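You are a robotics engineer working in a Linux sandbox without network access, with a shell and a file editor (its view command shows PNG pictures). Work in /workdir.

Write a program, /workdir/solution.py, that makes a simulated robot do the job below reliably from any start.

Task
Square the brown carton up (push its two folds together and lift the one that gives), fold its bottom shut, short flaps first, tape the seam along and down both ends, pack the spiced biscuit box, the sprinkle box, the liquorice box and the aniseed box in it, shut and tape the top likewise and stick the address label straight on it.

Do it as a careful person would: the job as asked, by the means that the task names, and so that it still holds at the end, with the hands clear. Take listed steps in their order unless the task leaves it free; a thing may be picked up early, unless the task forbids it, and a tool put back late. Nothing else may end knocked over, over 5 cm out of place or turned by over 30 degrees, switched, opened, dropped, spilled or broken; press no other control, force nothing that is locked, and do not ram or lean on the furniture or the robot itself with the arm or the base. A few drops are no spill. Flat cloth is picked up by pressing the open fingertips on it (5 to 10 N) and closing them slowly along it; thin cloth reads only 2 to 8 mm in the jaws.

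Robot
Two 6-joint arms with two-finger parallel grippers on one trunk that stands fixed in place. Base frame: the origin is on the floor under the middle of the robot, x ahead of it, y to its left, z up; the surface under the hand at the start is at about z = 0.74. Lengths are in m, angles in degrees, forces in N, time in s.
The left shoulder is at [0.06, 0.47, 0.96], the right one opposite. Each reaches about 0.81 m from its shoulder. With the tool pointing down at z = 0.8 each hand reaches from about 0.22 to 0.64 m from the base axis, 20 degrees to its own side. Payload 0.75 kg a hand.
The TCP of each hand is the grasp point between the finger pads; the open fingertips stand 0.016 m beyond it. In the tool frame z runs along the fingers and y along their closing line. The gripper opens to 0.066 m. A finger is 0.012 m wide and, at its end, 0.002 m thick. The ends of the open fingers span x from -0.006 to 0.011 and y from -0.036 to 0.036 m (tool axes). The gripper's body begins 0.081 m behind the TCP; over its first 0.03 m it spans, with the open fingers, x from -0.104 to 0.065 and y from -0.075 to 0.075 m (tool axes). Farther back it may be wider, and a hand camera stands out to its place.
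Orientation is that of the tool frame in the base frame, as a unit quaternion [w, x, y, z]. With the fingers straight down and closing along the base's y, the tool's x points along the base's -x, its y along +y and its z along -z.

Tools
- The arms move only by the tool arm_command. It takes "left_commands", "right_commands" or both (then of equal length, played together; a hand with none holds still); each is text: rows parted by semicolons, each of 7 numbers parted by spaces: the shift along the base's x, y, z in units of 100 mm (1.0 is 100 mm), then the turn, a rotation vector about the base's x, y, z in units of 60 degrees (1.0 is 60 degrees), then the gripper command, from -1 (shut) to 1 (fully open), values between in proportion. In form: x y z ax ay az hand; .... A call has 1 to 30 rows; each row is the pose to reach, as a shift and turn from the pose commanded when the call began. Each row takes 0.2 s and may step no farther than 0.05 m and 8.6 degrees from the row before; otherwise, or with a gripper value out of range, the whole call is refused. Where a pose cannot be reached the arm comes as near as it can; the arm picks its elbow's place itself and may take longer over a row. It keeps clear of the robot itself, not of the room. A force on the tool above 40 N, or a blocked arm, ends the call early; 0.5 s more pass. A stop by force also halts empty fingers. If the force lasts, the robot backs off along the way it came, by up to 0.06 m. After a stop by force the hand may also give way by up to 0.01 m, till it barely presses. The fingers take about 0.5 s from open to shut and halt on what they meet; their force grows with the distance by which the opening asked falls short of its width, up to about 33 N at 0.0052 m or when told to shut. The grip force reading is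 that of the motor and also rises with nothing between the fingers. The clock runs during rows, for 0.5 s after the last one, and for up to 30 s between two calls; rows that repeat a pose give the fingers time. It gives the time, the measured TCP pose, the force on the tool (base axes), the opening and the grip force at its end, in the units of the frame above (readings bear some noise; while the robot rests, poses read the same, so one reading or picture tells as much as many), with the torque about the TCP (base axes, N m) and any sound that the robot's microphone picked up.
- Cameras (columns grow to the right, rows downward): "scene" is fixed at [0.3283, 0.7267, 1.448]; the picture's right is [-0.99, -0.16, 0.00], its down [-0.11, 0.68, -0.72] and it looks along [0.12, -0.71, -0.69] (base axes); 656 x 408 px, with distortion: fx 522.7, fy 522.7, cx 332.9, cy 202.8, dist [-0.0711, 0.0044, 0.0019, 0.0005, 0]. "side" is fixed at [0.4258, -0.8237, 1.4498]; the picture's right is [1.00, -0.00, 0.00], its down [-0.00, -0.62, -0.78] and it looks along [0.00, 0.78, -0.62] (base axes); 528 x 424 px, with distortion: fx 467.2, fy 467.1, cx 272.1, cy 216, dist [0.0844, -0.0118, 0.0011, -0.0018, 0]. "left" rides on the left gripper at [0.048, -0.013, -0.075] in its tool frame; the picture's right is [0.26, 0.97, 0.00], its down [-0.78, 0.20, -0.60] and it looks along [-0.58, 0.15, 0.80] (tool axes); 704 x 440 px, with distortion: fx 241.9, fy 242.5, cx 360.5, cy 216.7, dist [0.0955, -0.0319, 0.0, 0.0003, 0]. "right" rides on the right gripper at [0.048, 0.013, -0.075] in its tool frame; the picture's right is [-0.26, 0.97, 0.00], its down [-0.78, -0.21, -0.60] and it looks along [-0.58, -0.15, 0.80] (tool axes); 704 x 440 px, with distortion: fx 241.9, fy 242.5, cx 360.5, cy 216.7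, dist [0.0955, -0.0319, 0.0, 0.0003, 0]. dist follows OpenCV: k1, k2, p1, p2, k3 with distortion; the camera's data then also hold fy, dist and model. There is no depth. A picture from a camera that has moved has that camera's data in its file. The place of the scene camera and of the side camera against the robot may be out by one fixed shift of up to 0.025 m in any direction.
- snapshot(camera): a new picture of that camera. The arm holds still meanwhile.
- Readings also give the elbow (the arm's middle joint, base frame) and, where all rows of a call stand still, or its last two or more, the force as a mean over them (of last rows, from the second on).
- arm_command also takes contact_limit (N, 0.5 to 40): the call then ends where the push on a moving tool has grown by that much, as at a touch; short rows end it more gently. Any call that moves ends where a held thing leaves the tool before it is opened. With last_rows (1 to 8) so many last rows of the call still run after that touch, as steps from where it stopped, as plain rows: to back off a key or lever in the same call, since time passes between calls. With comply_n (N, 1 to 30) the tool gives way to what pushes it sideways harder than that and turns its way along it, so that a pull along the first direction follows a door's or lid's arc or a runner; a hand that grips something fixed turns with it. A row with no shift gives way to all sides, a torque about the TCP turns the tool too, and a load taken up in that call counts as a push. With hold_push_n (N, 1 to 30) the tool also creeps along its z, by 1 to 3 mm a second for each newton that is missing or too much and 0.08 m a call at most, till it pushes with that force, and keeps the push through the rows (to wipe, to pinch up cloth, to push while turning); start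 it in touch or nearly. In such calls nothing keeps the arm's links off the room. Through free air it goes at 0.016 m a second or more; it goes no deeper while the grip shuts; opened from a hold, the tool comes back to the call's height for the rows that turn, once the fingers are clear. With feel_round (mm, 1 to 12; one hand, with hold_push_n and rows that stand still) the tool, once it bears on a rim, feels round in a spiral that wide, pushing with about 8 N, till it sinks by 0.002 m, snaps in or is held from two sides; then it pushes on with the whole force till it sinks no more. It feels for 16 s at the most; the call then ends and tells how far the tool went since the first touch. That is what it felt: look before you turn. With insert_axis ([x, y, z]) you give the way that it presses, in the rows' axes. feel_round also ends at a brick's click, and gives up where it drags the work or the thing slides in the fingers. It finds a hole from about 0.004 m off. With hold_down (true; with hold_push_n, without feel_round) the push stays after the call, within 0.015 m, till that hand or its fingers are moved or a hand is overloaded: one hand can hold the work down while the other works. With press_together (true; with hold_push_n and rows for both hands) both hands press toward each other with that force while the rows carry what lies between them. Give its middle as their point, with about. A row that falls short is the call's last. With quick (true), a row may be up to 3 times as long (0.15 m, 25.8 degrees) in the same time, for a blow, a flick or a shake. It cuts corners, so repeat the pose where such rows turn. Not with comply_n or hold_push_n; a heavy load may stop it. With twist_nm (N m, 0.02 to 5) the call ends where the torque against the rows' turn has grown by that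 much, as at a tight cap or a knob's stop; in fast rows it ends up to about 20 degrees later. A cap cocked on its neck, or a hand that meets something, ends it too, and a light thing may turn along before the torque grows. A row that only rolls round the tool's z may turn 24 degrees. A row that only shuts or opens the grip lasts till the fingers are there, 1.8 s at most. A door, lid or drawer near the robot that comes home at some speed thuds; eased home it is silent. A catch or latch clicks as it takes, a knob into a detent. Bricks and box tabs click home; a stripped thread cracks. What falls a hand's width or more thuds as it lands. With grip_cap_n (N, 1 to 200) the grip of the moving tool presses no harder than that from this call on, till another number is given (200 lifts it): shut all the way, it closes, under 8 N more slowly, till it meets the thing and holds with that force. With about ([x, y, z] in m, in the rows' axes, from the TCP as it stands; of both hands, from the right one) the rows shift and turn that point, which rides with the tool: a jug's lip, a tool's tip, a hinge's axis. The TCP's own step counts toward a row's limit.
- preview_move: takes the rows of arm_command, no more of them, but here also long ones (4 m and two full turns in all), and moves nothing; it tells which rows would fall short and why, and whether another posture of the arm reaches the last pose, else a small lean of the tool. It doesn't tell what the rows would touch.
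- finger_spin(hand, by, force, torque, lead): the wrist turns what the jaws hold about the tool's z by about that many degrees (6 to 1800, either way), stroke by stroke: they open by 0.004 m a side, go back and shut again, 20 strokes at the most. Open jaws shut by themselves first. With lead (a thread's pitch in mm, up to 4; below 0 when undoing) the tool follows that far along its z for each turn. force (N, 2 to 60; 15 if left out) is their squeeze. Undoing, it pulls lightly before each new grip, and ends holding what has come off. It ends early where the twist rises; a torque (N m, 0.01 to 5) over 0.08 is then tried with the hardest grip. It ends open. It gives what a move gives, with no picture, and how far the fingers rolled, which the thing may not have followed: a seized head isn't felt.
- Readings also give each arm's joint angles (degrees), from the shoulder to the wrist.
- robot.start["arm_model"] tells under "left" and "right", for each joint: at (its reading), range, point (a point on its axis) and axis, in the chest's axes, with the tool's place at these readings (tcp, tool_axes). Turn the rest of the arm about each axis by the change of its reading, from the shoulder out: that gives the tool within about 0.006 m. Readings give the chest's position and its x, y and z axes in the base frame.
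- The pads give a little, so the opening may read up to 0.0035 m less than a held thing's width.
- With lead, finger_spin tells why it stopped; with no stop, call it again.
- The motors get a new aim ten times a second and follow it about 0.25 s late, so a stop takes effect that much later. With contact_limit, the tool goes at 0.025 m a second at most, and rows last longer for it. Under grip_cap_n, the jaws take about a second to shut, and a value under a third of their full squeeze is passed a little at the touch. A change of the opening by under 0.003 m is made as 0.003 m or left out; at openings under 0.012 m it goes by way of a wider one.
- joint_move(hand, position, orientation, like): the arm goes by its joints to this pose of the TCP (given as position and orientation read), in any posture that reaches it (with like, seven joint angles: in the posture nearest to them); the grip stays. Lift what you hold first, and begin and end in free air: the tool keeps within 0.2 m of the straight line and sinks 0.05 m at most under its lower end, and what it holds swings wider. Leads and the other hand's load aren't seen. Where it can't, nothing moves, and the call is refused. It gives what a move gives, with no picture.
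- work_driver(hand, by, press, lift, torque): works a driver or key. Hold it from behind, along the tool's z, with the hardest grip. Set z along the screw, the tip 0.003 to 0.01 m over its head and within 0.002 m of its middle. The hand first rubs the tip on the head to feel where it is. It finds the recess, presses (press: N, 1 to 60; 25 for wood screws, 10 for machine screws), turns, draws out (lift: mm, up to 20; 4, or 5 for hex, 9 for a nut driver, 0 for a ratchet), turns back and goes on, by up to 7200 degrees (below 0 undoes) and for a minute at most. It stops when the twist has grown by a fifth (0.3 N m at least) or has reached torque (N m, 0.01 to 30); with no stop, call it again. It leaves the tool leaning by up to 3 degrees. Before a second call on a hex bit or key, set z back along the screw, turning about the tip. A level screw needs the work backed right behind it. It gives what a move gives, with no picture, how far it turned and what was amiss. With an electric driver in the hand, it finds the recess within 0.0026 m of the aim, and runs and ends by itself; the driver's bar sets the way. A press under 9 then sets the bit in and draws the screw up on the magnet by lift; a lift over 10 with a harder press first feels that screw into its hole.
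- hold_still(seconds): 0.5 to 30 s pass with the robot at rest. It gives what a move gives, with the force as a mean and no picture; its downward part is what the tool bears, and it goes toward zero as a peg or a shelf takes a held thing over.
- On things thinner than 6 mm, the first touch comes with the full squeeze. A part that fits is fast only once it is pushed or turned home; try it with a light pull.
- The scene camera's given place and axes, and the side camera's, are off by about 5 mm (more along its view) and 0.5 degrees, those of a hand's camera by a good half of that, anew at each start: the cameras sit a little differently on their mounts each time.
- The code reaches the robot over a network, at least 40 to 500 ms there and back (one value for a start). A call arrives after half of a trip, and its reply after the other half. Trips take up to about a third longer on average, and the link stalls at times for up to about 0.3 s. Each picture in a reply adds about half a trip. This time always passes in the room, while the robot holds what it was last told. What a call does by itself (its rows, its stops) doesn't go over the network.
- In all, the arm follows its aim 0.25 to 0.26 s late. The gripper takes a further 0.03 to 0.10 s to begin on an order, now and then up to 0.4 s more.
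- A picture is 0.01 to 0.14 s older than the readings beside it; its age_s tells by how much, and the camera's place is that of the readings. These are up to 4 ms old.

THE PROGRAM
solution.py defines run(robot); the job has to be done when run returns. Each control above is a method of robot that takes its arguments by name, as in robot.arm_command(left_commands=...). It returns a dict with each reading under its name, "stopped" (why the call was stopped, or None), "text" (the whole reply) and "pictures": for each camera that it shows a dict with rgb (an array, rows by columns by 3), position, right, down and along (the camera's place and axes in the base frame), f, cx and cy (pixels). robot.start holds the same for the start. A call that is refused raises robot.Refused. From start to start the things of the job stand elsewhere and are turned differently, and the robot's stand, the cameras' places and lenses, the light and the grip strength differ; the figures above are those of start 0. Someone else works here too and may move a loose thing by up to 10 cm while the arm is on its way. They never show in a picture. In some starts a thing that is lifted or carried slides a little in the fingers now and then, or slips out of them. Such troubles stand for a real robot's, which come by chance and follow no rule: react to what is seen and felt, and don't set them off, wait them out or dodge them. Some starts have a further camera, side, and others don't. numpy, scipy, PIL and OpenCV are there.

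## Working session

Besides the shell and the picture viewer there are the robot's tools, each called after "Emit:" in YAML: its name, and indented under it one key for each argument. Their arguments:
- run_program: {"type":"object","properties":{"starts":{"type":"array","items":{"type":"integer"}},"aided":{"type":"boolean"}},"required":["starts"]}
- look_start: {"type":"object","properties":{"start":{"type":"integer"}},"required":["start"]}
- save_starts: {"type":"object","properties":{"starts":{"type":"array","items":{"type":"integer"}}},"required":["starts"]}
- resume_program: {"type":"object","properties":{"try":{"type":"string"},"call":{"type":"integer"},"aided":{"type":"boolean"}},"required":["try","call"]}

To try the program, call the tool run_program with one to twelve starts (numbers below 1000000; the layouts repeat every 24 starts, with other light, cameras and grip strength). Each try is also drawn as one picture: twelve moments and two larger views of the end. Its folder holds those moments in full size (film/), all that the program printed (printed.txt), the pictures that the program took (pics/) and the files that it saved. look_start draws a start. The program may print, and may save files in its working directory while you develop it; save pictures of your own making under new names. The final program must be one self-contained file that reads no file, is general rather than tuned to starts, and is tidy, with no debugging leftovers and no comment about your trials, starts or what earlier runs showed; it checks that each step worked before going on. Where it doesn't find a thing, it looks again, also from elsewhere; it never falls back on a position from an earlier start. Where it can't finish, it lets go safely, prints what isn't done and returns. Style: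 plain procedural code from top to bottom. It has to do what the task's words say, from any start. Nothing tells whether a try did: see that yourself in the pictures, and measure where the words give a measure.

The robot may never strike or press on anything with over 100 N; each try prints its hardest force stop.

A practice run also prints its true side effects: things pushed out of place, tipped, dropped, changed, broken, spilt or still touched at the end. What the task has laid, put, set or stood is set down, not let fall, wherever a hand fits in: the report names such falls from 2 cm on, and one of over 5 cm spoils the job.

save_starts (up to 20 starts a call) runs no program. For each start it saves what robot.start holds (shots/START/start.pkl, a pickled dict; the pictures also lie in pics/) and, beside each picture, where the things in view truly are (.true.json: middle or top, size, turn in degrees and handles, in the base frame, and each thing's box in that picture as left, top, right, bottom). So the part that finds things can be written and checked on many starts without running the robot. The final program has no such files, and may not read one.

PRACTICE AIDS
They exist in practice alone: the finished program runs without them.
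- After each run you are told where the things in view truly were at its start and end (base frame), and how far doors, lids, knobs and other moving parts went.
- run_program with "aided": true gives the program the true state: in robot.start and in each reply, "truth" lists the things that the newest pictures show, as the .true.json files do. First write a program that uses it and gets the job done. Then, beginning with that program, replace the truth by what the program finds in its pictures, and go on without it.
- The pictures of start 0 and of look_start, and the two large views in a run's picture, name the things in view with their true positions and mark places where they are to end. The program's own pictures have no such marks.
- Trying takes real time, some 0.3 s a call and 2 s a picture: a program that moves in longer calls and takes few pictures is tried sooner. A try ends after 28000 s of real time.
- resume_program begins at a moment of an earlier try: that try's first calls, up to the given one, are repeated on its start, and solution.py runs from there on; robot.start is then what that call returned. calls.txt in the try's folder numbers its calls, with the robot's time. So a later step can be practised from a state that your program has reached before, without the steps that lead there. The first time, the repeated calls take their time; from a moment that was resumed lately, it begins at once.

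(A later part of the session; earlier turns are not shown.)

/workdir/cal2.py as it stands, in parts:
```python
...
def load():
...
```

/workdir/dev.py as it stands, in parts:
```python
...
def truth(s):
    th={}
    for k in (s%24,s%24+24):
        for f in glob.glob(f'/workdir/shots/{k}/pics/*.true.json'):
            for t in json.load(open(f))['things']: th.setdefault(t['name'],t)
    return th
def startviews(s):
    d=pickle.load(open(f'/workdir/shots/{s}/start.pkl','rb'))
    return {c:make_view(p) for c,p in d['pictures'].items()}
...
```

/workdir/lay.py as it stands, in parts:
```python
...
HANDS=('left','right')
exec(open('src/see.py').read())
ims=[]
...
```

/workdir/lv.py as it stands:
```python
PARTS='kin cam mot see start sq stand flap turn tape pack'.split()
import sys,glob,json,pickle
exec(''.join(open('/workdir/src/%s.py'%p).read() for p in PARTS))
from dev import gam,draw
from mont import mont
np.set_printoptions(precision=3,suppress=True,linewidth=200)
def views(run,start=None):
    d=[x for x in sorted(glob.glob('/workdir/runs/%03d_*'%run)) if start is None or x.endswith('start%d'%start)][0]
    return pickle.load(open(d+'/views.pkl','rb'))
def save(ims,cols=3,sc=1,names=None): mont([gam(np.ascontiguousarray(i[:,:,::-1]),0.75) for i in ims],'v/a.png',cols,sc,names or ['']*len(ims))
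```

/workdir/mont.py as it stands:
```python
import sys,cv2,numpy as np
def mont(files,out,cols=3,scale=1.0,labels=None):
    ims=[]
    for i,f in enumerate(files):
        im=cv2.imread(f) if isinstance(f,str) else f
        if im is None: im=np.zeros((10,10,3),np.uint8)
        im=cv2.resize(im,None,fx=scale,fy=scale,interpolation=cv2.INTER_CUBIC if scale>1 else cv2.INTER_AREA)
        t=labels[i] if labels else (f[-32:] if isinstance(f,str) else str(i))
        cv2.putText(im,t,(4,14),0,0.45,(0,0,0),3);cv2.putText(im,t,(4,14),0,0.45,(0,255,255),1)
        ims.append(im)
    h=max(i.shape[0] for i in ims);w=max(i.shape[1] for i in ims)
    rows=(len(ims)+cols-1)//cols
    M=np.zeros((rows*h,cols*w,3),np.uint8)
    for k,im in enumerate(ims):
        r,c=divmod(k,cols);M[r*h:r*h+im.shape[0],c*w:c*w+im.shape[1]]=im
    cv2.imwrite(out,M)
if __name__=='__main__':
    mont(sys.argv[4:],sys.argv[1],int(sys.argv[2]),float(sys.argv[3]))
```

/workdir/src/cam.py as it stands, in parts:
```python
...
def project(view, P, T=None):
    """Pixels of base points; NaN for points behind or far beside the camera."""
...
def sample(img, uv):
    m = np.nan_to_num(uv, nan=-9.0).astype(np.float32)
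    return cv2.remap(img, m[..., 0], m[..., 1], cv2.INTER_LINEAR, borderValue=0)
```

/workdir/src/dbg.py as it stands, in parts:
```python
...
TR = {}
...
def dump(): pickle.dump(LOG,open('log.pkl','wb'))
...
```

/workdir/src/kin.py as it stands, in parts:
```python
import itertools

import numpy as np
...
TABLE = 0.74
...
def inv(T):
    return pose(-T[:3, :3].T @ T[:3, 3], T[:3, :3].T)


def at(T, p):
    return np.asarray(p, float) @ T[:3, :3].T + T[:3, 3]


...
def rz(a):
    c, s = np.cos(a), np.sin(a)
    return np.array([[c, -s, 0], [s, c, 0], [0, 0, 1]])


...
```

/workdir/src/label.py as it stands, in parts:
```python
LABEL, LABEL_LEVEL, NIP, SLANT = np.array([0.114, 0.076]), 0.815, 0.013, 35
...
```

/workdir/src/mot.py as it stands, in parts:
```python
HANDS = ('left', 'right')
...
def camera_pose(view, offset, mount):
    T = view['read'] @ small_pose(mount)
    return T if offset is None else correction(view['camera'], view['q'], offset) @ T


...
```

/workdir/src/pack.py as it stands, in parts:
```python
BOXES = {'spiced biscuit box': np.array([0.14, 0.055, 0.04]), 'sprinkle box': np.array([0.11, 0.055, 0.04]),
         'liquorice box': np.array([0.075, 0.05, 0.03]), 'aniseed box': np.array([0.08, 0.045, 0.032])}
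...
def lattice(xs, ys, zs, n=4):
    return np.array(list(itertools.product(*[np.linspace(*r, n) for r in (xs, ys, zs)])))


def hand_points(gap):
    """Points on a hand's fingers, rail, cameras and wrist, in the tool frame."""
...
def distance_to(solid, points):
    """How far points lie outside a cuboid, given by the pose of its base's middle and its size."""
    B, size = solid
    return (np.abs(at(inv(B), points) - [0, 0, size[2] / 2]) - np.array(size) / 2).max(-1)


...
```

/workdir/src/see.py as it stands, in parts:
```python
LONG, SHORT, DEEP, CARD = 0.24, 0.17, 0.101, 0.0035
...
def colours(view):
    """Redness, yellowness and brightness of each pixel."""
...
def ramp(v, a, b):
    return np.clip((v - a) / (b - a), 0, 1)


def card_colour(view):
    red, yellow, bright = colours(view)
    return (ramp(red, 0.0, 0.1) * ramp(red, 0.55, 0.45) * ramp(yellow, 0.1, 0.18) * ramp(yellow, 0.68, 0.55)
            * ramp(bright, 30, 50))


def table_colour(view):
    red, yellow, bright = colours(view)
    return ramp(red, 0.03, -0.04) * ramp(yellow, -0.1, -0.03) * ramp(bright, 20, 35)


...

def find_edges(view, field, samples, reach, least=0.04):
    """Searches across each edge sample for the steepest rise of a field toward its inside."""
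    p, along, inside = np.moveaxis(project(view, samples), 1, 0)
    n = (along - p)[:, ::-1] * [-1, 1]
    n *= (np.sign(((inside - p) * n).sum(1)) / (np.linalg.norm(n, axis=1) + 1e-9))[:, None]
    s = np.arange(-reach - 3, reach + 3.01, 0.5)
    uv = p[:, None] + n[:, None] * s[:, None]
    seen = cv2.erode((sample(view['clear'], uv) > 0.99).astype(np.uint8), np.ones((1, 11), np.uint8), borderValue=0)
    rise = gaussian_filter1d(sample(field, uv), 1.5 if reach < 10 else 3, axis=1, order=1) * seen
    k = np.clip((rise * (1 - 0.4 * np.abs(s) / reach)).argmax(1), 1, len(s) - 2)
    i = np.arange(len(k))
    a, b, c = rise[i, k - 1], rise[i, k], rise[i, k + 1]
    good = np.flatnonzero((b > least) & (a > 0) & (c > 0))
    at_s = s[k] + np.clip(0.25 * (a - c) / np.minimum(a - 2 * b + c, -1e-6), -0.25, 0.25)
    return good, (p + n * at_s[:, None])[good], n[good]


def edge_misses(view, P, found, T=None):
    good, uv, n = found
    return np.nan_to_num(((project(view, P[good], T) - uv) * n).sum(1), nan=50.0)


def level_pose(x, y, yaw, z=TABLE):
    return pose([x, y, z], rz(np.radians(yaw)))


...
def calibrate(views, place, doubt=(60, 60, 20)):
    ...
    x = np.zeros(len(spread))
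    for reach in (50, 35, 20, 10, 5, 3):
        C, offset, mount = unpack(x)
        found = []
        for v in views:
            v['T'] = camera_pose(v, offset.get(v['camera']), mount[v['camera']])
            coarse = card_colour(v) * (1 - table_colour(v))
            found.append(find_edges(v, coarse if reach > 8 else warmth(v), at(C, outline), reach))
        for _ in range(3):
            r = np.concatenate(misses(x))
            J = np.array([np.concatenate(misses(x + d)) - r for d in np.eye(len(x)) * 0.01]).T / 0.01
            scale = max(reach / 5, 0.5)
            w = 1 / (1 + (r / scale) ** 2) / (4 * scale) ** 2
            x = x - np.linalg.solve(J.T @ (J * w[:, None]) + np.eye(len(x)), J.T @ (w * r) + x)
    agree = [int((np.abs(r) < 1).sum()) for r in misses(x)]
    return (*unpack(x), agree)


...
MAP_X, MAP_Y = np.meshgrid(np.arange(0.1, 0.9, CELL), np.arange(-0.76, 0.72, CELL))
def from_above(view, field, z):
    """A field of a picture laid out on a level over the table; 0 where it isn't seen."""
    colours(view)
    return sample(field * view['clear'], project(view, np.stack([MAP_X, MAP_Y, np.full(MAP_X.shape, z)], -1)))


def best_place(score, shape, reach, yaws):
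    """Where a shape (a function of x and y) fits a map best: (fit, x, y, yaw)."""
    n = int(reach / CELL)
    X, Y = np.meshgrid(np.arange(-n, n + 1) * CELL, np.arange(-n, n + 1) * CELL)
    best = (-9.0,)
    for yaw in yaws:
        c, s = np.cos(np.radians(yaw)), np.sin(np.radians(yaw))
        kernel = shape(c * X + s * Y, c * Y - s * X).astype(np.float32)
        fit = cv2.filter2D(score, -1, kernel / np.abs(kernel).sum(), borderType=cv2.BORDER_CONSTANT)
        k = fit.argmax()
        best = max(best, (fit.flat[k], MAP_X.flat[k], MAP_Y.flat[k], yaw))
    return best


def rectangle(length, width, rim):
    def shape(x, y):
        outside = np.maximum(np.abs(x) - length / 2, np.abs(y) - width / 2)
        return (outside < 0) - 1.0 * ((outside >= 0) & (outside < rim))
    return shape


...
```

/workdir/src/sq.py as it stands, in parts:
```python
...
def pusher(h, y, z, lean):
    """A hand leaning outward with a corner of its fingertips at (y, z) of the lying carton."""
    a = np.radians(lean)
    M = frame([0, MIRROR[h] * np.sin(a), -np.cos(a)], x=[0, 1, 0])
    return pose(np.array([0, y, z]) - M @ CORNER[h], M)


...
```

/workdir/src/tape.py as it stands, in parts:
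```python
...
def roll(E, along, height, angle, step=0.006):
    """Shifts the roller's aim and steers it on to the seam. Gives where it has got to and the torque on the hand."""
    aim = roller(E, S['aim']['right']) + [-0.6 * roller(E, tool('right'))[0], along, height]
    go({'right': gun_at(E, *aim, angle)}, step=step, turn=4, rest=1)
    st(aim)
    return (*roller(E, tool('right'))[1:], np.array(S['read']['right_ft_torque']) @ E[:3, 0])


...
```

View /workdir/v/a.png

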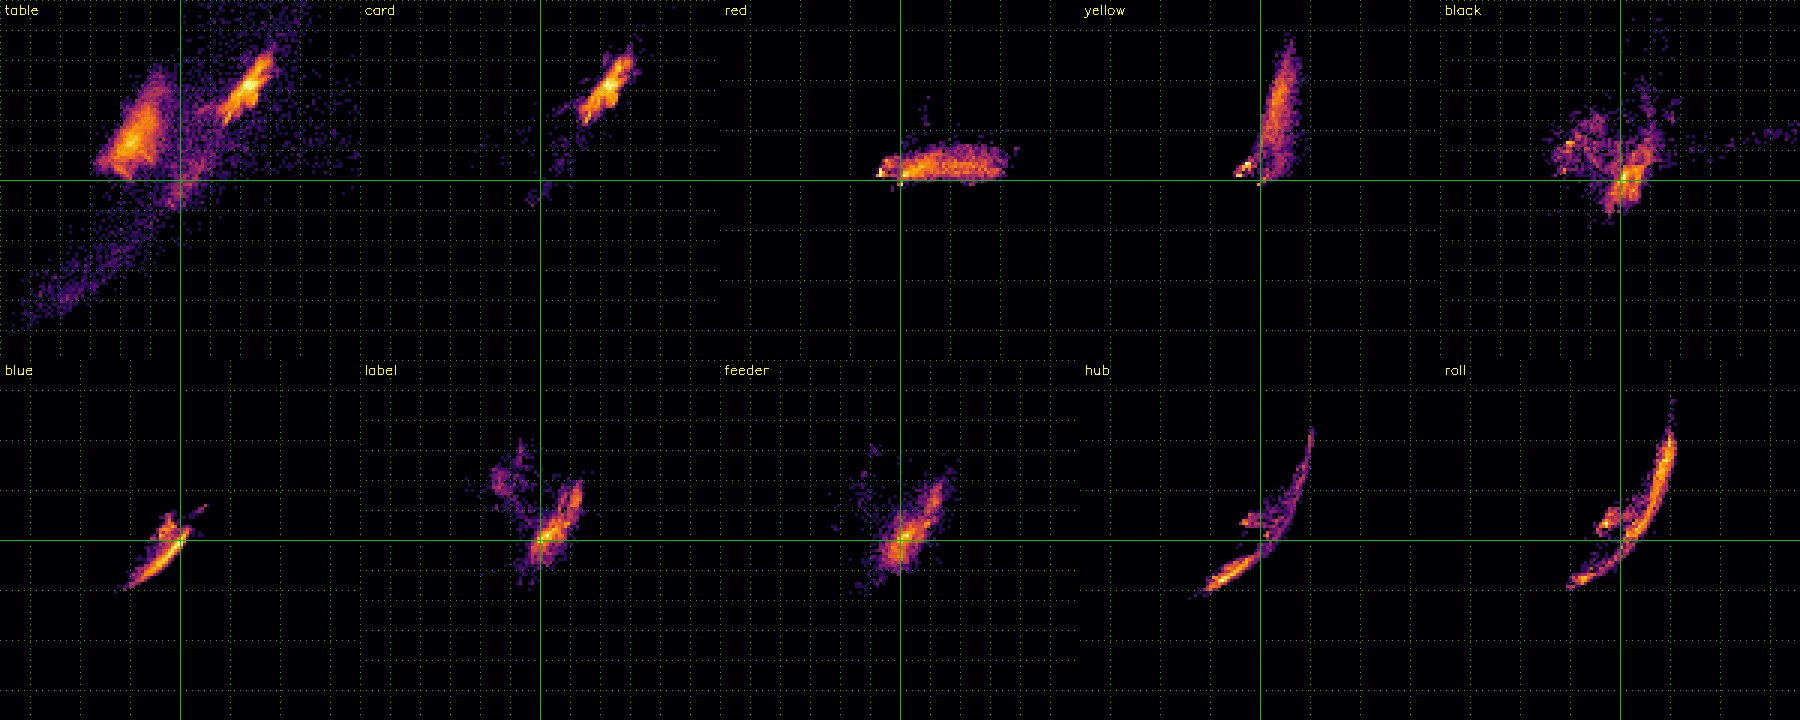

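```bash
cd /workdir; python3 - <<'E'
s=open('src/see.py').read()
s=s.replace('''    return ramp(red, 0.03, -0.04) * ramp(yellow, -0.1, -0.03) * ramp(bright, 20, 35)
''','''    return ramp(yellow / 2 - red, 0.05, 0.12) * ramp(red, 0.05, 0) * ramp(yellow, -0.1, -0.03) * ramp(bright, 18, 30)
''')
s=s.replace('''        for _ in range(3):
            r = np.concatenate(misses(x))
            J = np.array([np.concatenate(misses(x + d)) - r for d in np.eye(len(x)) * 0.01]).T / 0.01
            scale = max(reach / 5, 0.5)
            w = 1 / (1 + (r / scale) ** 2) / (4 * scale) ** 2
            x = x - np.linalg.solve(J.T @ (J * w[:, None]) + np.eye(len(x)), J.T @ (w * r) + x)
''','''        x = descend(misses, x, max(reach / 5, 0.5))
''')
s=s.replace('''def level_pose(''','''def descend(misses, x, scale):
    """Robust steps toward the least misses, for unknowns that are scaled by how doubtful they are."""
    for _ in range(3):
        r = np.concatenate(misses(x))
        J = np.array([np.concatenate(misses(x + d)) - r for d in np.eye(len(x)) * 0.01]).T / 0.01
        w = 1 / (1 + (r / scale) ** 2) / (4 * scale) ** 2
        x = x - np.linalg.solve(J.T @ (J * w[:, None]) + np.eye(len(x)), J.T @ (w * r) + x)
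    return x


def level_pose(''')
s=s.replace("def best_place(score, shape, reach, yaws):","def best_place(score, shape, reach, yaws, allowed=1):")
s=s.replace("borderType=cv2.BORDER_CONSTANT)\n","borderType=cv2.BORDER_CONSTANT) * allowed\n")
s=s.replace("import itertools\n","")
open('src/see.py','w').write(s)
E
cat > src/find.py <<'E'


def blue_colour(view):
    red, yellow, _ = colours(view)
    return ramp(-red, 0.08, 0.2) * ramp(-yellow, 0.05, 0.18)


def red_colour(view):
    red, yellow, _ = colours(view)
    return ramp(red - yellow, 0.15, 0.35) * ramp(red, 0.1, 0.25)


def yellow_colour(view):
    red, yellow, _ = colours(view)
    return ramp(yellow - 1.6 * red, 0.2, 0.4) * ramp(red, -0.03, 0.03)


def orange_colour(view):
    red, yellow, _ = colours(view)
    return ramp(red, 0.15, 0.25) * ramp(yellow, 0.45, 0.65)


def grey_colour(view):
    red, yellow, _ = colours(view)
    return ramp(np.abs(red - 0.03), 0.17, 0.1) * ramp(np.abs(yellow - 0.03), 0.25, 0.17) * (1 - table_colour(view))


def lightness(view):
    """From -1 for what is much darker than the table to 1 for what is lighter; 0 on the table itself."""
    table, bright = table_colour(view), colours(view)[2]
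    usual = np.average(bright, weights=table + 1e-3)
    return np.clip(2 * np.log(bright / usual) + 0.7, -1, 1) * (1 - table)


def seen_from_above(views, fields, levels):
    """The mean of the pictures' fields on some levels over the table."""
    total = sum(from_above(v, f, z) for v, f in zip(views, fields) for z in levels)
    count = sum(from_above(v, 1, z) for v in views for z in levels)
    return total / (count + 0.1 * len(levels) * len(views))


def around(place, reach):
    return np.hypot(MAP_X - place[0], MAP_Y - place[1]) < reach


def cuboid(xs, ys, zs):
    corners = np.array(list(itertools.product(xs, ys, zs)), float)
    return corners[[[0, 1, 3, 2], [4, 5, 7, 6], [0, 1, 5, 4], [2, 3, 7, 6], [0, 2, 6, 4], [1, 3, 7, 5]]]


def disc(middle, radius):
    rim = np.array([rz(a)[:, 0] * radius * 1.007 + middle for a in np.radians(np.arange(0, 361, 15))])
    return np.array([[middle, *rim[k:k + 3]] for k in range(0, 24, 2)])


def rim_samples(faces):
    """Edge samples round each of some four-cornered faces."""
    along = (np.roll(faces, -1, 1) - faces)[:, :, None]
    P = faces[:, :, None] + along * np.linspace(0.08, 0.92, 10)[:, None]
    return np.stack([P, P + 0.02 * along, P + 0.02 * (faces.mean(1)[:, None, None] - P)], 3).reshape(-1, 3, 3)


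def on_silhouette(view, samples):
    """Which edge samples bound the picture of the faces, with the pixels just inside and just outside them."""
    p, n = across_edges(view, samples)
    covered = np.zeros(view['clear'].shape, np.uint8)
    for face in p.reshape(-1, 40, 2):
        face = face[np.isfinite(face[:, 0])]
        if len(face) > 2:
            cv2.fillPoly(covered, [np.round(face).astype(np.int32)], 1)
    uv = p[:, None] + n[:, None] * np.array([3, -3, -6])[:, None]
    chosen = np.flatnonzero((sample(view['clear'], uv) > 0.99).all(1) & (sample(covered, uv)[:, 1:] == 0).all(1))
    return chosen, uv[chosen, :2]


def fit_shape(views, fields, shape, guess, doubt, reaches=(24, 14, 8, 4, 3)):
    """Fits a shape's numbers so that its silhouette lies where the fields rise. Gives them and a quality from 0 to 1."""
    n, x = len(guess), np.zeros(len(guess) + 2 * len(views))
    slack = np.array([[0.8 if v['camera'] in HANDS else 2.5] for v in views])

    def misses(x):
        P = rim_samples(shape(guess + x[:n] * doubt))[:, 0]
        return [edge_misses(v, P[k], f) + f[2] @ shift for v, (k, f), shift in zip(views, found, x[n:].reshape(-1, 2) * slack)]

    for reach in reaches:
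        samples, found = rim_samples(shape(guess + x[:n] * doubt)), []
        for v, field in zip(views, fields):
            k = np.append(on_silhouette(v, samples)[0], 0)
            found.append((k, find_edges(v, field, samples[k], reach)))
        x = descend(misses, x, max(reach / 5, 0.7))
    samples, agree, differ = rim_samples(shape(guess + x[:n] * doubt)), 0, 10
    for v, field in zip(views, fields):
        uv = on_silhouette(v, samples)[1]
        inside, outside = sample(field, uv).T if len(uv) else np.zeros((2, 1))
        agree, differ = agree + (inside - outside > 0.6).sum(), differ + ((inside < -0.5) | (outside > 0.5)).sum()
    return guess + x[:n] * doubt, agree / (agree + differ)


def find_box(views, name, near=None):
    """A box's pose and its size as it lies, on its back or on its side, with the quality of the fit."""
    own = [BOX_COLOURS[name](v) for v in views]
    score = seen_from_above(views, [c - table_colour(v) for v, c in zip(views, own)], TABLE + np.array([0.015, 0.03]))
    _, *place = best_place(score, rectangle(*BOXES[name][:2], 0.016), 0.1, range(0, 180, 10),
                           around([0.45, 0.2], 0.42) if near is None else around(near, 0.16))
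    fields, fits = [0.4 * c - table_colour(v) for v, c in zip(views, own)], []
    for size, favour in ((BOXES[name], 0.0), (BOXES[name][[0, 2, 1]], -0.08)):
        faces = cuboid(*(size[:, None] * [[-0.5, 0.5], [-0.5, 0.5], [0, 1]]))
        p, quality = fit_shape(views, fields, lambda p: at(level_pose(*p), faces), np.array(place), [0.015, 0.015, 12], (14, 8, 4, 3))
        fits.append((level_pose(*p), size, quality + favour))
    return max(fits, key=lambda fit: fit[2])


BOX_COLOURS = dict(zip(BOXES, (red_colour, yellow_colour, lambda view: grey_colour(view) - blue_colour(view), blue_colour)))
HUB, GUN_LEVEL = np.array([0.036, 0.007, 0.0]), 0.769


def gun_faces(p=(0.036, 0.007, 0.026, 0.037, -0.153, -0.025, -0.027, -0.005, 0.016)):
    return np.vstack([disc(np.array(p[:3]), p[3]), cuboid(p[4:6], p[6:8], (-p[8], p[8]))])


def find_gun(views):
    def seen(x, y):
        r, off = np.hypot(x - HUB[0], y - HUB[1]), np.maximum(np.abs(x + 0.089) - 0.064, np.abs(y + 0.016) - 0.012)
        return np.where((r < 0.037) | (off < 0), 1.0, -0.5 * ((r < 0.055) | (off < 0.015)))

    fields = [2 * blue_colour(v) - 1 for v in views]
    score = seen_from_above(views, [blue_colour(v) for v in views], [GUN_LEVEL + 0.02])
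    _, *place = best_place(score, seen, 0.18, range(-180, 180, 6))
    p, quality = fit_shape(views, fields, lambda p: at(level_pose(*p, GUN_LEVEL), gun_faces()), np.array(place), [0.015, 0.015, 8], (14, 8, 4, 3))
    return level_pose(*p, GUN_LEVEL), quality


def label_face():
    return cuboid(*(LABEL[:, None] * [-0.5, 0.5]), (0, 0))[-1:]


def find_label(views):
    def seen(x, y):
        white = (np.abs(x) < LABEL[0] / 2) & (np.abs(y) < LABEL[1] / 2)
        return np.where(white, 1.0, -1.3 * ((np.abs(x - 0.028) < 0.056) & (np.abs(y) < 0.058)))

    fields = [lightness(v) - table_colour(v) for v in views]
    score = seen_from_above(views, [lightness(v) for v in views], [LABEL_LEVEL])
    _, *place = best_place(score, seen, 0.11, range(-66, 67, 6), around([0.62, -0.33], 0.3))
    p, quality = fit_shape(views, fields, lambda p: at(level_pose(*p, LABEL_LEVEL), label_face()), np.array(place), [0.012, 0.012, 8], (12, 6, 3))
    return level_pose(*p, LABEL_LEVEL), quality
E
python3 - <<'E'
s=open('/workdir/src/see.py').read()
s=s.replace('''def find_edges(view, field, samples, reach, least=0.04):
    """Searches across each edge sample for the steepest rise of a field toward its inside."""
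    p, along, inside = np.moveaxis(project(view, samples), 1, 0)
    n = (along - p)[:, ::-1] * [-1, 1]
    n *= (np.sign(((inside - p) * n).sum(1)) / (np.linalg.norm(n, axis=1) + 1e-9))[:, None]
''','''def across_edges(view, samples):
    """The pixels of edge samples and the directions from them into their faces."""
    p, along, inside = np.moveaxis(project(view, samples), 1, 0)
    n = (along - p)[:, ::-1] * [-1, 1]
    return p, n * (np.sign(((inside - p) * n).sum(1)) / (np.linalg.norm(n, axis=1) + 1e-9))[:, None]


def find_edges(view, field, samples, reach, least=0.04):
    """Searches across each edge sample for the steepest rise of a field toward its inside."""
    p, n = across_edges(view, samples)
''')
open('/workdir/src/see.py','w').write(s)
s=open('/workdir/lv.py').read()
s=s.replace("tape pack'","tape pack label find'")
s+='''
def gl(TR):
    g=TR['blue tape gun'];c=np.array(g['centre']);d=c-np.array(g['handles'][0])
    return level_pose(c[0],c[1],np.degrees(np.arctan2(d[1],d[0])-np.arctan2(0.0175,0.0935)),0.769)
def recal(run,s,name='cal'):
    d=[x for x in sorted(glob.glob('/workdir/runs/%03d_*'%run)) if x.endswith('start%d'%s)][0]
    V=pickle.load(open(d+'/views.pkl','rb'));St=pickle.load(open(d+'/mark_%s.pkl'%name,'rb'))['S']
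    for v in V: v['T']=camera_pose(v,St['offset'].get(v['camera']),St['mount'][v['camera']]);v.pop('colours',0)
    return V
def dif(A,B,m=360):
    D=inv(B)@A;return '%3.0f %3.0f %5.1f'%(*(D[:2,3]*1000),(np.degrees(np.arctan2(D[1,0],D[0,0]))+m/2)%m-m/2)
def over(v,faces,col=(255,0,255),im=None):
    im=v['rgb'].copy() if im is None else im;colours(v);sm=rim_samples(faces);k,_=on_silhouette(v,sm)
    for p in project(v,sm[k,0]): cv2.circle(im,(int(round(p[0])),int(round(p[1]))),1,col,-1)
    return im
'''
open('/workdir/lv.py','w').write(s)
E
cat > q.py <<'E'
from lv import *
import time
for s in (0,1,2,3,5,6,8,9,10,11):
    V=recal(101,s);TR=V[-1]['TR'];sv=[v for v in V if v['tag']=='survey'];t0=time.time();o=[]
    for n in BOXES:
        B,size,q=find_box(sv,n);t=TR[n];o.append('%s %s%.2f'%(dif(B,level_pose(*t['centre'][:2],t['yaw']),180),'' if size[1]>size[2] else 'S',q))
    G,q=find_gun(sv);o.append('G %s %.2f'%(dif(G,gl(TR)),q))
    t=TR['address label'];L0=level_pose(*t['centre'][:2],t['yaw']+90)
    L,q=find_label(sv);o.append('L %s %.2f'%(dif(L,L0),q))
    G,q=find_gun([v for v in V if v['tag']=='gun'][:1]);o.append('g %s %.2f'%(dif(G,gl(TR)),q))
    L,q=find_label(V[-1:]);o.append('l %s %.2f'%(dif(L,L0),q))
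    print(s,'|'.join(o),'%.0fs'%(time.time()-t0))
E
python3 q.py
```

```text
0   2   1   0.6 0.98|-235 299 -72.7 0.29| -1  -1  -2.3 0.87|  1   0  -0.2 0.94|G   4   2   2.0 0.72|L  -1   3   0.6 0.94|g   3   4   1.4 0.60|l  -0   3   0.9 0.73 9s
1   2   3  -0.5 0.98| -3   1  -0.4 0.96|  1   1  -0.4 0.92|  1   0   0.1 0.97|G  -1   3   1.7 0.92|L  -3  -1  -1.1 0.94|g  -1   2   1.2 0.89|l  -2  -2  -1.4 0.73 9s
2  -0  -1  -0.2 0.98| -1   0   0.3 0.97| -1   1  -0.9 0.96| -1   0   2.0 0.98|G   1  -2   0.5 0.87|L  -2   1  -0.1 0.87|g   1   1   0.3 0.57|l -111 163  65.8 0.03 9s
3  -4  -1   2.4 0.97|-45  -3  52.0 0.34| -1  -3  -2.2 0.95|  2  -1   0.1 0.97|G  -2   2   1.2 0.84|L  -2  -1   0.3 0.83|g  -1   1   0.5 0.74|l   2  -0   0.3 0.53 8s
5   2   2  -0.9 0.98| -2   1  -0.2 0.98|  1  -1   4.6 0.83| -1   0   0.8 0.92|G   1   0   0.9 0.84|L  -0  -0  -0.7 0.78|g  -3   1   0.8 0.63|l  -4  -2   0.3 0.73 9s
6   1  -0   0.7 0.97| -1   1   0.6 0.94|  1  -1  -0.5 0.90|  3 -244 -15.7 0.65|G   1   1   1.8 0.85|L  -1   1   0.7 0.88|g   2   1   1.2 0.73|l  -1  -0   0.5 0.74 9s
8  -2   1   0.2 0.97| -1   0   0.0 0.88| -0  -0  -1.8 0.89| -4   3  14.8 0.61|G  -1   0   1.6 0.90|L  -1   1  -0.2 0.80|g   1   2   1.2 0.62|l  27  22  -0.1 0.40 8s
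9   2  -0   1.3 0.98|  0   1  -0.3 0.96|  1  -1  -1.5 0.93|  1  -1  -1.3 0.97|G   3   1   1.6 0.77|L  -2  -1  -0.4 0.92|g   1   3   1.7 0.62|l   2  -1  -0.0 0.48 9s
10   2   2   0.3 0.98|  1  -1  -0.3 0.92|  0   1  -2.9 0.87| -0  -1  -1.3 0.96|G   2   1   1.5 0.85|L  -1   1   0.1 0.66|g   2   1   1.2 0.76|l -116 149  65.9 0.05 9s
11  -1  -1  -0.2 0.98|  2  -2  -0.2 0.97|  1   0  -1.7 0.97|  1  -2  -2.2 0.93|G   1   1   1.2 0.68|L   1   2  10.6 0.63|g  -1  -0   0.3 0.59|l  21  -2   0.1 0.40 9s
```

```bash
cd /workdir; cat > q.py <<'E'
from lv import *
ims=[]
def m2(score): return np.repeat(cv2.resize((127+127*np.clip(score,-1,1)).astype('uint8').T[::-1,::-1],None,fx=1.3,fy=1.3)[...,None],3,2)
for s,n in ((0,1),(3,1),(6,3),(8,3),(5,2)):
    V=recal(101,s);sv=[v for v in V if v['tag']=='survey'];name=list(BOXES)[n]
    ims.append(m2(seen_from_above(sv,[BOX_COLOURS[name](v)-table_colour(v) for v in sv],TABLE+np.array([0.015,0.03]))))
for s in (11,):
    V=recal(101,s);sv=[v for v in V if v['tag']=='survey']
    ims.append(m2(seen_from_above(sv,[lightness(v) for v in sv],[LABEL_LEVEL])))
for s in (2,8,11):
    v=recal(101,s)[-1];ims.append(cv2.resize(v['rgb'],None,fx=.68,fy=.68));ims.append(cv2.resize(np.repeat((127+127*lightness(v)).astype('uint8')[...,None],3,2),None,fx=.68,fy=.68))
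save(ims,4)
E
python3 q.py
```

```text
(no output)
```

View /workdir/v/a.png

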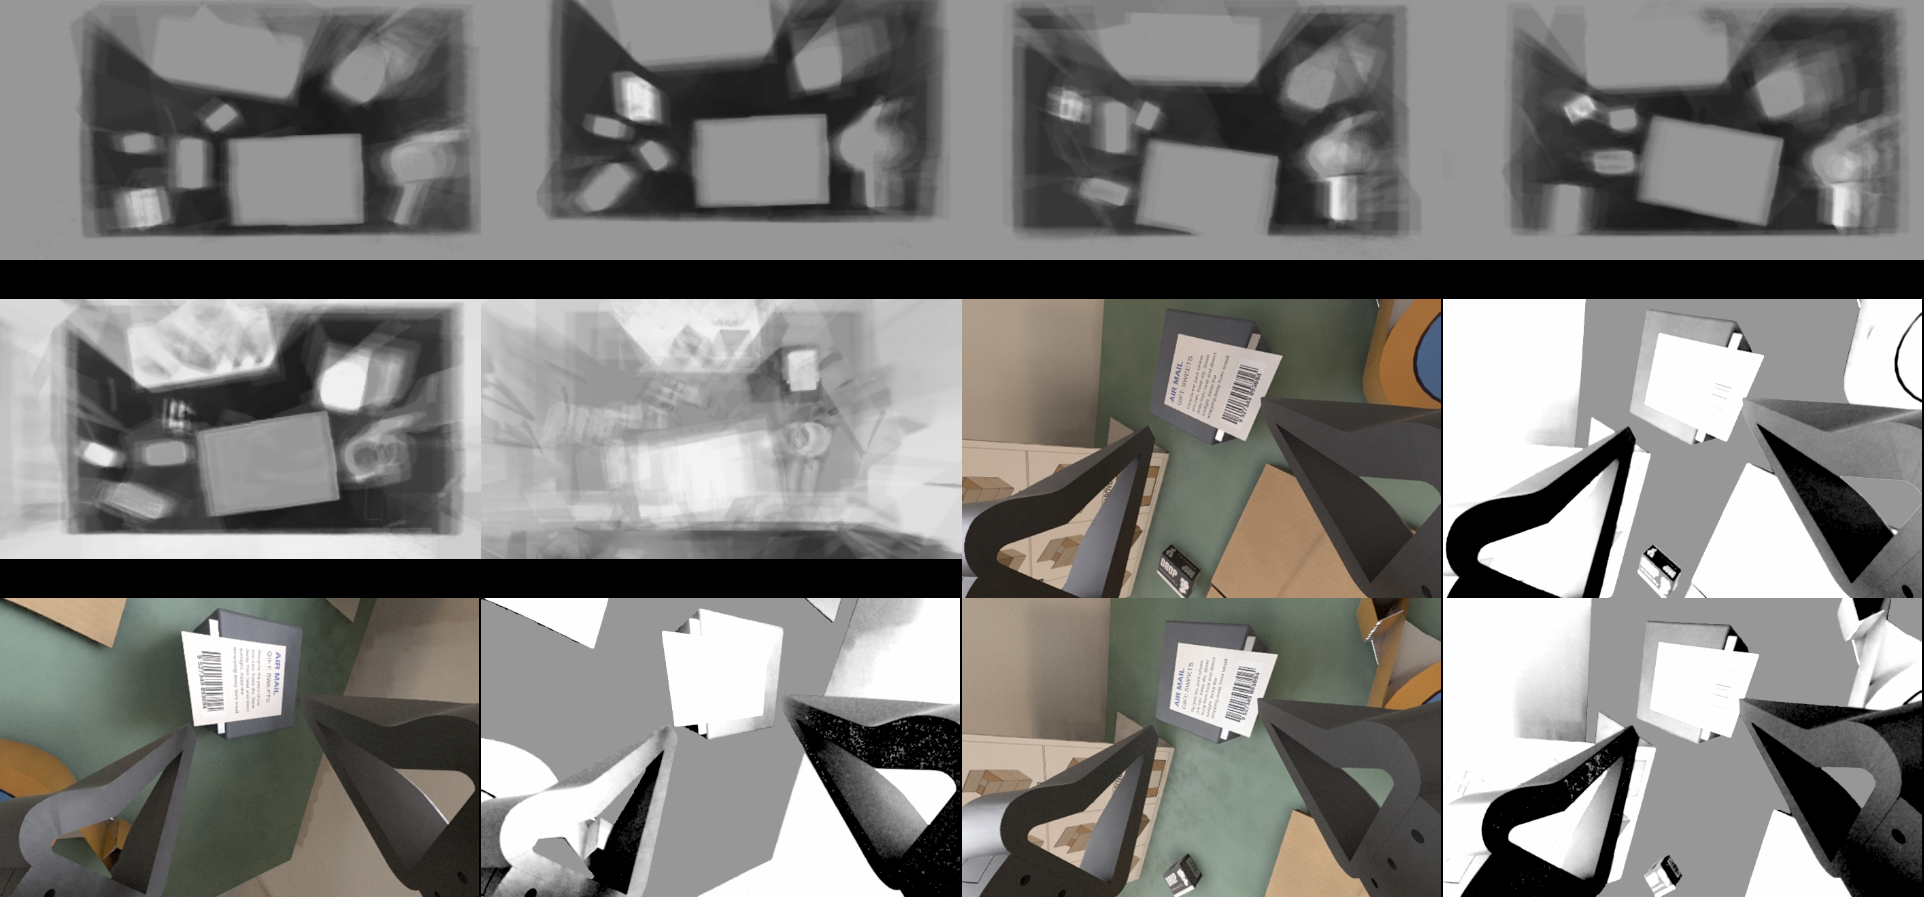

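```bash
cd /workdir; python3 - <<'E'
s=open('src/find.py').read()
a=s.index('def lightness');b=s.index('def seen_from_above')
s=s[:a]+'''def whiteness(view):
    """How much whiter than the table each pixel is, as a logarithm."""
    least = np.log(cv2.GaussianBlur(view['rgb'].min(2).astype(np.float32), (0, 0), 0.7) + 4)
    return least - np.average(least, weights=table_colour(view) + 1e-3)


'''+s[b:]
s=s.replace('''    score = seen_from_above(views, [c - table_colour(v) for v, c in zip(views, own)], TABLE + np.array([0.015, 0.03]))
''','''    levels = TABLE + np.array([0.012, 0.028])
    score = seen_from_above(views, own, levels) - 0.4 * ramp(seen_from_above(views, map(table_colour, views), levels), 0, 0.35)
''')
a=s.index('def find_label')
s=s[:a]+'''def find_label(views, level=LABEL_LEVEL, near=(0.62, -0.33), yaws=range(-66, 67, 6)):
    score = seen_from_above(views, [np.clip(whiteness(v), 0, 1) - card_colour(v) for v in views], [level])
    _, *place = best_place(score, rectangle(*LABEL, 0.019), 0.11, yaws, around(near, 0.3))
    paper = at(level_pose(*place, level), lattice((-0.04, 0.04), (-0.028, 0.028), (0, 0), 5))[None]
    fields = [np.clip(4 * (whiteness(v) - np.percentile(sample(whiteness(v), project(v, paper)), 75) + 0.25), -1, 1) for v in views]
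    p, quality = fit_shape(views, fields, lambda p: at(level_pose(*p, level), label_face()), np.array(place), [0.012, 0.012, 8], (12, 6, 3))
    return level_pose(*p, level), quality
'''
s=s.replace("around([0.45, 0.2], 0.42) if near","(MAP_Y > -0.22) if near")
open('src/find.py','w').write(s)
E
cat > q1.py <<'E'
from lv import *
import time
for s in (0,1,2,3,5,6,8,9,10,11):
    V=recal(101,s);TR=V[-1]['TR'];sv=[v for v in V if v['tag']=='survey'];t0=time.time();o=[]
    for n in BOXES:
        B,size,q=find_box(sv,n);t=TR[n];o.append('%s %s%.2f'%(dif(B,level_pose(*t['centre'][:2],t['yaw']),180),'' if size[1]>size[2] else 'S',q))
    G,q=find_gun(sv);o.append('G %s %.2f'%(dif(G,gl(TR)),q))
    t=TR['address label'];L0=level_pose(*t['centre'][:2],t['yaw']+90)
    L,q=find_label(sv);o.append('L %s %.2f'%(dif(L,L0),q))
    G,q=find_gun([v for v in V if v['tag']=='gun'][:1]);o.append('g %s %.2f'%(dif(G,gl(TR)),q))
    L,q=find_label(V[-1:]);o.append('l %s %.2f'%(dif(L,L0),q))
    print(s,'|'.join(o),'%.0fs'%(time.time()-t0))
E
python3 q1.py
cat > q.py <<'E'
from lv import *
ims=[];ps=[]
p0=np.array((0.036, 0.007, 0.026, 0.037, -0.153, -0.025, -0.027, -0.005, 0.016))
for s in (0,1,2,3,5,6,8,9,10,11):
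    V=recal(101,s);TR=V[-1]['TR'];G=gl(TR);vs=[v for v in V if v['camera']=='right']
    p,q=fit_shape(vs,[2*blue_colour(v)-1 for v in vs],lambda p:at(G,gun_faces(p)),p0,np.full(9,0.004),(8,5,3,3));print((p*1000).round(1),round(q,2));ps.append(p)
    if s<3: ims.append(over(V[-3],at(G,gun_faces(p))))
print(np.median(ps,0).round(4));save(ims,3,0.9)
E
python3 q.py
```

```text
0   2   1   0.6 0.98|  3  -4  -1.5 0.83| -1  -1  -2.3 0.87|  1   0  -0.2 0.94|G   4   2   2.0 0.72|L -251 138  32.3 0.09|g   3   4   1.4 0.60|l -100 -119 -16.2 0.10 10s
1   2   3  -0.5 0.98| -3   1  -0.4 0.96|  1   1  -0.4 0.92|  1   0   0.1 0.97|G  -1   3   1.7 0.92|L  -2  -1  -0.9 0.94|g  -1   2   1.2 0.89|l  -3  -2  -1.1 0.77 10s
2  -0  -1  -0.2 0.99| -1   0   0.4 0.97| -1   1  -0.8 0.95| -1   0   2.0 0.97|G   1  -2   0.5 0.87|L  -0  -0  -0.1 0.94|g   1   1   0.3 0.57|l   0   0  -0.1 0.75 10s
3  -4  -1   2.0 0.97| -2   0   0.2 0.96| -1  -3  -2.2 0.95|  2  -1   0.2 0.97|G  -2   2   1.2 0.84|L  -0  -1  -0.1 0.95|g  -1   1   0.5 0.74|l  -1  -1  -0.0 0.79 10s
5   2   2  -0.9 0.98| -2   1  -0.2 0.98|  1  -1   4.6 0.83| -1   0   0.8 0.92|G   1   0   0.9 0.84|L   0   0  -0.1 0.91|g  -3   1   0.8 0.63|l  -3  -2   0.5 0.77 10s
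6   1  -0   0.7 0.97| -1   1   0.6 0.94|  1  -1  -0.5 0.90| -0   0   0.1 0.91|G   1   1   1.8 0.85|L   0   1   0.4 0.92|g   2   1   1.2 0.73|l  -1  -1   0.8 0.77 10s
8  -2   1  -0.4 0.96| -1   0  -0.0 0.88| -0  -0  -1.8 0.89| -1   1   0.9 0.75|G  -1   0   1.6 0.90|L   0   1  -0.4 0.92|g   1   2   1.2 0.62|l   0   2  -0.1 0.75 10s
9   2  -0   1.2 0.98|  0   1  -0.3 0.96|  1  -1  -1.5 0.93|  1  -1  -1.3 0.97|G   3   1   1.6 0.77|L -64 226  -1.3 0.15|g   1   3   1.7 0.62|l 136  51   1.7 0.05 10s
10   2   2   0.3 0.98|  1  -1  -0.3 0.92|  0   1  -3.0 0.87| -0  -1  -1.3 0.96|G   2   1   1.5 0.85|L   1   0  -0.2 0.72|g   2   1   1.2 0.76|l   1  -0   0.1 0.76 10s
11  -1  -1   0.0 0.98|  3  -2   0.1 0.97|  1   0  -1.7 0.97|  1  -2  -1.7 0.93|G   1   1   1.2 0.68|L  -0  -0   0.3 0.73|g  -1  -0   0.3 0.59|l  -3  -1   0.4 0.75 10s
[  38.7   12.2   23.4   35.5 -148.   -21.6  -26.6   -5.7   13.5] 0.95
[  34.3   11.    25.1   36.  -154.6  -25.   -27.2   -5.5   15. ] 0.95
[  36.4    9.3   23.3   35.4 -151.7  -23.6  -27.    -7.    15.4] 0.91
[  35.2   10.3   23.9   35.8 -153.8  -25.3  -26.3   -6.    15.1] 0.97
[  35.8    9.3   24.8   35.2 -152.6  -26.7  -27.7   -6.3   13.6] 0.86
[  37.7   10.4   25.4   35.6 -151.3  -21.8  -28.2   -6.6   14.3] 0.98
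[  35.7    9.8   25.2   35.5 -153.2  -23.1  -27.8   -6.7   14.8] 0.89
[  36.7    9.9   23.8   35.2 -151.3  -24.9  -26.7   -7.3   14.3] 0.96
[  36.9    9.5   24.8   35.8 -152.2  -22.6  -28.4   -6.3   14.8] 0.96
[  34.9    8.8   23.5   35.4 -152.8  -25.   -26.5   -7.    16. ] 0.91
[ 0.036  0.01   0.024  0.035 -0.152 -0.024 -0.027 -0.006  0.015]
```

```bash
cd /workdir; python3 - <<'E'
s=open('src/find.py').read()
s=s.replace("p=(0.036, 0.007, 0.026, 0.037, -0.153, -0.025, -0.027, -0.005, 0.016)","p=(0.036, 0.01, 0.0245, 0.0355, -0.152, -0.024, -0.027, -0.006, 0.015)").replace("np.array([0.036, 0.007, 0.0])","np.array([0.036, 0.01, 0.0])")
a=s.index('def find_label')
s=s[:a]+'''def fit_label(views, level, near, yaws):
    """The label on a level, within a few centimetres of a place."""
    score = seen_from_above(views, [np.clip(whiteness(v), -0.3, 1.2) for v in views], [level])
    _, *place = best_place(score + 0.3, rectangle(*LABEL, 0.019), 0.11, yaws, around(near, 0.06))
    paper = at(level_pose(*place, level), lattice((-0.04, 0.04), (-0.028, 0.028), (0, 0), 5))[None]
    fields = [np.clip(4 * (whiteness(v) - np.percentile(sample(whiteness(v), project(v, paper)), 75) + 0.25), -1, 1) for v in views]
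    p, quality = fit_shape(views, fields, lambda p: at(level_pose(*p, level), label_face()), np.array(place), [0.012, 0.012, 8], (12, 6, 3))
    return level_pose(*p, level), quality


def find_label(views):
    """The label on its feeder, which is the one grey block on the right."""
    score = seen_from_above(views, [grey_colour(v) - table_colour(v) for v in views], [LABEL_LEVEL - 0.005])
    _, x, y, _ = best_place(score, rectangle(0.135, 0.118, 0.03), 0.14, range(-45, 45, 15), around([0.65, -0.36], 0.27))
    return fit_label(views, LABEL_LEVEL, (x - 0.015, y), range(-66, 67, 6))
'''
open('src/find.py','w').write(s)
E
python3 q1.py | cut -d'|' -f5-
```

```text
G   3   2   1.1 0.79|L  -1   3   0.8 0.93|g   2   2   0.6 0.88|l   1   2   0.8 0.77 10s
G  -2   0   0.3 0.95|L  -2  -1  -0.9 0.94|g  -2   0   0.3 0.95|l  -3  -2  -1.1 0.77 10s
G  -0  -1   0.5 0.96|L  -0  -0  -0.1 0.94|g  -0   0  -0.2 0.81|l   0   0  -0.1 0.75 10s
G  -1   1   0.2 0.92|L  -0  -1  -0.1 0.95|g  -2  -0  -0.2 0.95|l  -1  -1  -0.0 0.79 10s
G   1  -0   0.0 0.87|L   0   0  -0.1 0.91|g  -5  -0  -0.0 0.94|l  -3  -2   0.5 0.77 10s
G   2   0   0.6 0.87|L   0   1   0.4 0.92|g   2  -0   0.7 0.95|l  -1  -1   0.8 0.77 10s
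G  -1  -2   0.2 0.94|L   0   1  -0.4 0.92|g   0   0   0.2 0.76|l   0   2  -0.1 0.75 10s
G   1  -0   0.6 0.87|L   0   1  -0.0 0.92|g  -1   0   0.0 0.93|l  -0   0   0.1 0.76 10s
G   1  -0   0.3 0.88|L   1   0  -0.2 0.72|g   1  -1   0.2 0.96|l   1  -0   0.1 0.76 10s
G   0  -1   0.1 0.76|L  -0  -0   0.3 0.73|g  -2  -2  -0.3 0.86|l  -3  -1   0.4 0.75 10s
```

```bash
cd /workdir; cat > world.py <<'E'
"""layout facts for dry runs -> world.pkl"""
from lv import *
from dev import truth,startviews
W={}
EDGE=dict(enumerate([.12,.14,.19,.18,.15,.16,.14,.296,.14,.16,.212,.24,.14,.15,.21,.19,.2,.26,.268,.19,.2,.145,.21,.15]))
LEFT=dict(enumerate([.52,.5,.6,.53,.6,.55,.6,.53,.58,.65,.65,.66,.5,.53,.6,.55,.7,.58,.62,.55,.46,.49,.67,.48]))
for s in range(24):
    t=truth(s)
    for f in glob.glob('runs/1*_start%d/views.pkl'%s)[:1]:
        if s!=18: t.update(pickle.load(open(f,'rb'))[0]['TR']);t.update({k:v for k,v in pickle.load(open(f,'rb'))[-1]['TR'].items() if k=='blue tape gun'})
    if 'blue tape gun' in t: G=gl(t)
    else:
        V=[dict(v,camera=c,opening=0.066) for k in (s,s+24) if k<40 for c,v in startviews(k).items()]
        G,q=find_gun(V);print(s,'vision',G[:2,3],q)
    c=t['brown carton'];l=t['address label']
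    W[s]=dict(G=G,C=level_pose(*c['centre'][:2],c['yaw']+90),L=level_pose(*l['centre'][:2],l['yaw']+90,LABEL_LEVEL),B={n:level_pose(*t[n]['centre'][:2],t[n]['yaw']) for n in BOXES},edge=EDGE[s],left=LEFT[s])
pickle.dump(W,open('world.pkl','wb'))
def gun_dist(G,P):
    p=at(inv(G),P);z=p[:,2]
    roll=np.maximum(np.hypot(p[:,0]-0.036,p[:,1]-0.01)-0.055,z-0.027)
    return np.minimum(roll,np.maximum(np.maximum(np.abs(p[:,0]+0.088)-0.064,np.abs(p[:,1]+0.016)-0.011),z-0.015))
for s,w in W.items():
    C=w['C'];o=[]
    for lean in (20,10):
        P=at(C@pusher('right',-LONG/2-SHORT-0.012,0.008,lean),hand_points(0.05));o.append(gun_dist(w['G'],P).min())
    P=at(C@pusher('left',LONG/2+0.008,0.006,15),hand_points(0.05))
    print(s,'C',C[:2,3],'hub',at(w['G'],HUB)[:2],'gun clear',np.round(o,3),'boxes',np.round([distance_to((w['B'][n],BOXES[n]),P).min() for n in BOXES],3))
E
python3 world.py
```

```text
16 vision [ 0.421 -0.301] 0.6696750902527075
17 vision [ 0.466 -0.451] 0.625
18 vision [ 0.473 -0.386] 0.4862932061978546
19 vision [ 0.384 -0.469] 0.5378151260504201
20 vision [ 0.417 -0.536] 0.6514161220043573
21 vision [ 0.397 -0.443] 0.44562647754137114
0 C [ 0.339 -0.108] hub [ 0.394 -0.544] gun clear [0.013 0.036] boxes [0.031 0.142 0.123 0.063]
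1 C [ 0.443 -0.025] hub [ 0.448 -0.374] gun clear [-0.027 -0.025] boxes [0.087 0.044 0.028 0.054]
2 C [ 0.4   -0.065] hub [ 0.446 -0.489] gun clear [0.013 0.024] boxes [-0.007  0.084  0.122  0.118]
3 C [ 0.4  -0.06] hub [ 0.449 -0.444] gun clear [-0.013 -0.005] boxes [0.082 0.072 0.145 0.036]
4 C [0.35  0.015] hub [ 0.402 -0.356] gun clear [-0.002  0.005] boxes [0.047 0.031 0.156 0.212]
5 C [ 0.377 -0.022] hub [ 0.409 -0.399] gun clear [-0.016 -0.011] boxes [0.052 0.007 0.173 0.063]
6 C [0.322 0.048] hub [ 0.413 -0.407] gun clear [0.025 0.051] boxes [0.039 0.002 0.087 0.139]
7 C [ 0.496 -0.112] hub [ 0.578 -0.516] gun clear [0.021 0.028] boxes [0.151 0.045 0.051 0.113]
8 C [ 0.391 -0.021] hub [ 0.395 -0.478] gun clear [0.015 0.039] boxes [ 0.1   -0.004  0.037  0.107]
9 C [0.4   0.085] hub [ 0.446 -0.339] gun clear [0.013 0.024] boxes [0.057 0.    0.094 0.204]
10 C [0.4   0.085] hub [ 0.446 -0.339] gun clear [0.013 0.024] boxes [0.02  0.034 0.116 0.061]
11 C [0.362 0.106] hub [ 0.481 -0.296] gun clear [0.009 0.018] boxes [0.012 0.124 0.244 0.118]
12 C [ 0.286 -0.036] hub [ 0.387 -0.399] gun clear [-0.002  0.004] boxes [0.091 0.    0.122 0.111]
13 C [ 0.38 -0.07] hub [ 0.415 -0.469] gun clear [-0.003  0.004] boxes [ 0.062 -0.004  0.089  0.111]
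14 C [0.371 0.051] hub [ 0.444 -0.354] gun clear [0.011 0.018] boxes [0.018 0.07  0.028 0.111]
15 C [0.405 0.013] hub [ 0.433 -0.369] gun clear [-0.013 -0.007] boxes [0.034 0.107 0.212 0.107]
16 C [0.353 0.138] hub [ 0.453 -0.282] gun clear [0.013 0.029] boxes [-0.004  0.054  0.212  0.171]
17 C [ 0.462 -0.078] hub [ 0.503 -0.448] gun clear [-0.023 -0.017] boxes [0.143 0.142 0.106 0.076]
18 C [0.45  0.035] hub [ 0.51  -0.383] gun clear [0.01  0.018] boxes [0.011 0.089 0.096 0.083]
19 C [ 0.413 -0.062] hub [ 0.421 -0.464] gun clear [0.005 0.011] boxes [0.034 0.097 0.04  0.121]
20 C [ 0.333 -0.134] hub [ 0.453 -0.526] gun clear [0.005 0.014] boxes [0.018 0.217 0.06  0.176]
21 C [0.315 0.009] hub [ 0.434 -0.44 ] gun clear [0.025 0.051] boxes [0.04  0.006 0.061 0.083]
22 C [0.4   0.085] hub [ 0.446 -0.339] gun clear [0.013 0.024] boxes [ 0.047 -0.015  0.069  0.083]
23 C [ 0.365 -0.104] hub [ 0.396 -0.489] gun clear [0.002 0.006] boxes [0.004 0.049 0.066 0.05 ]
```

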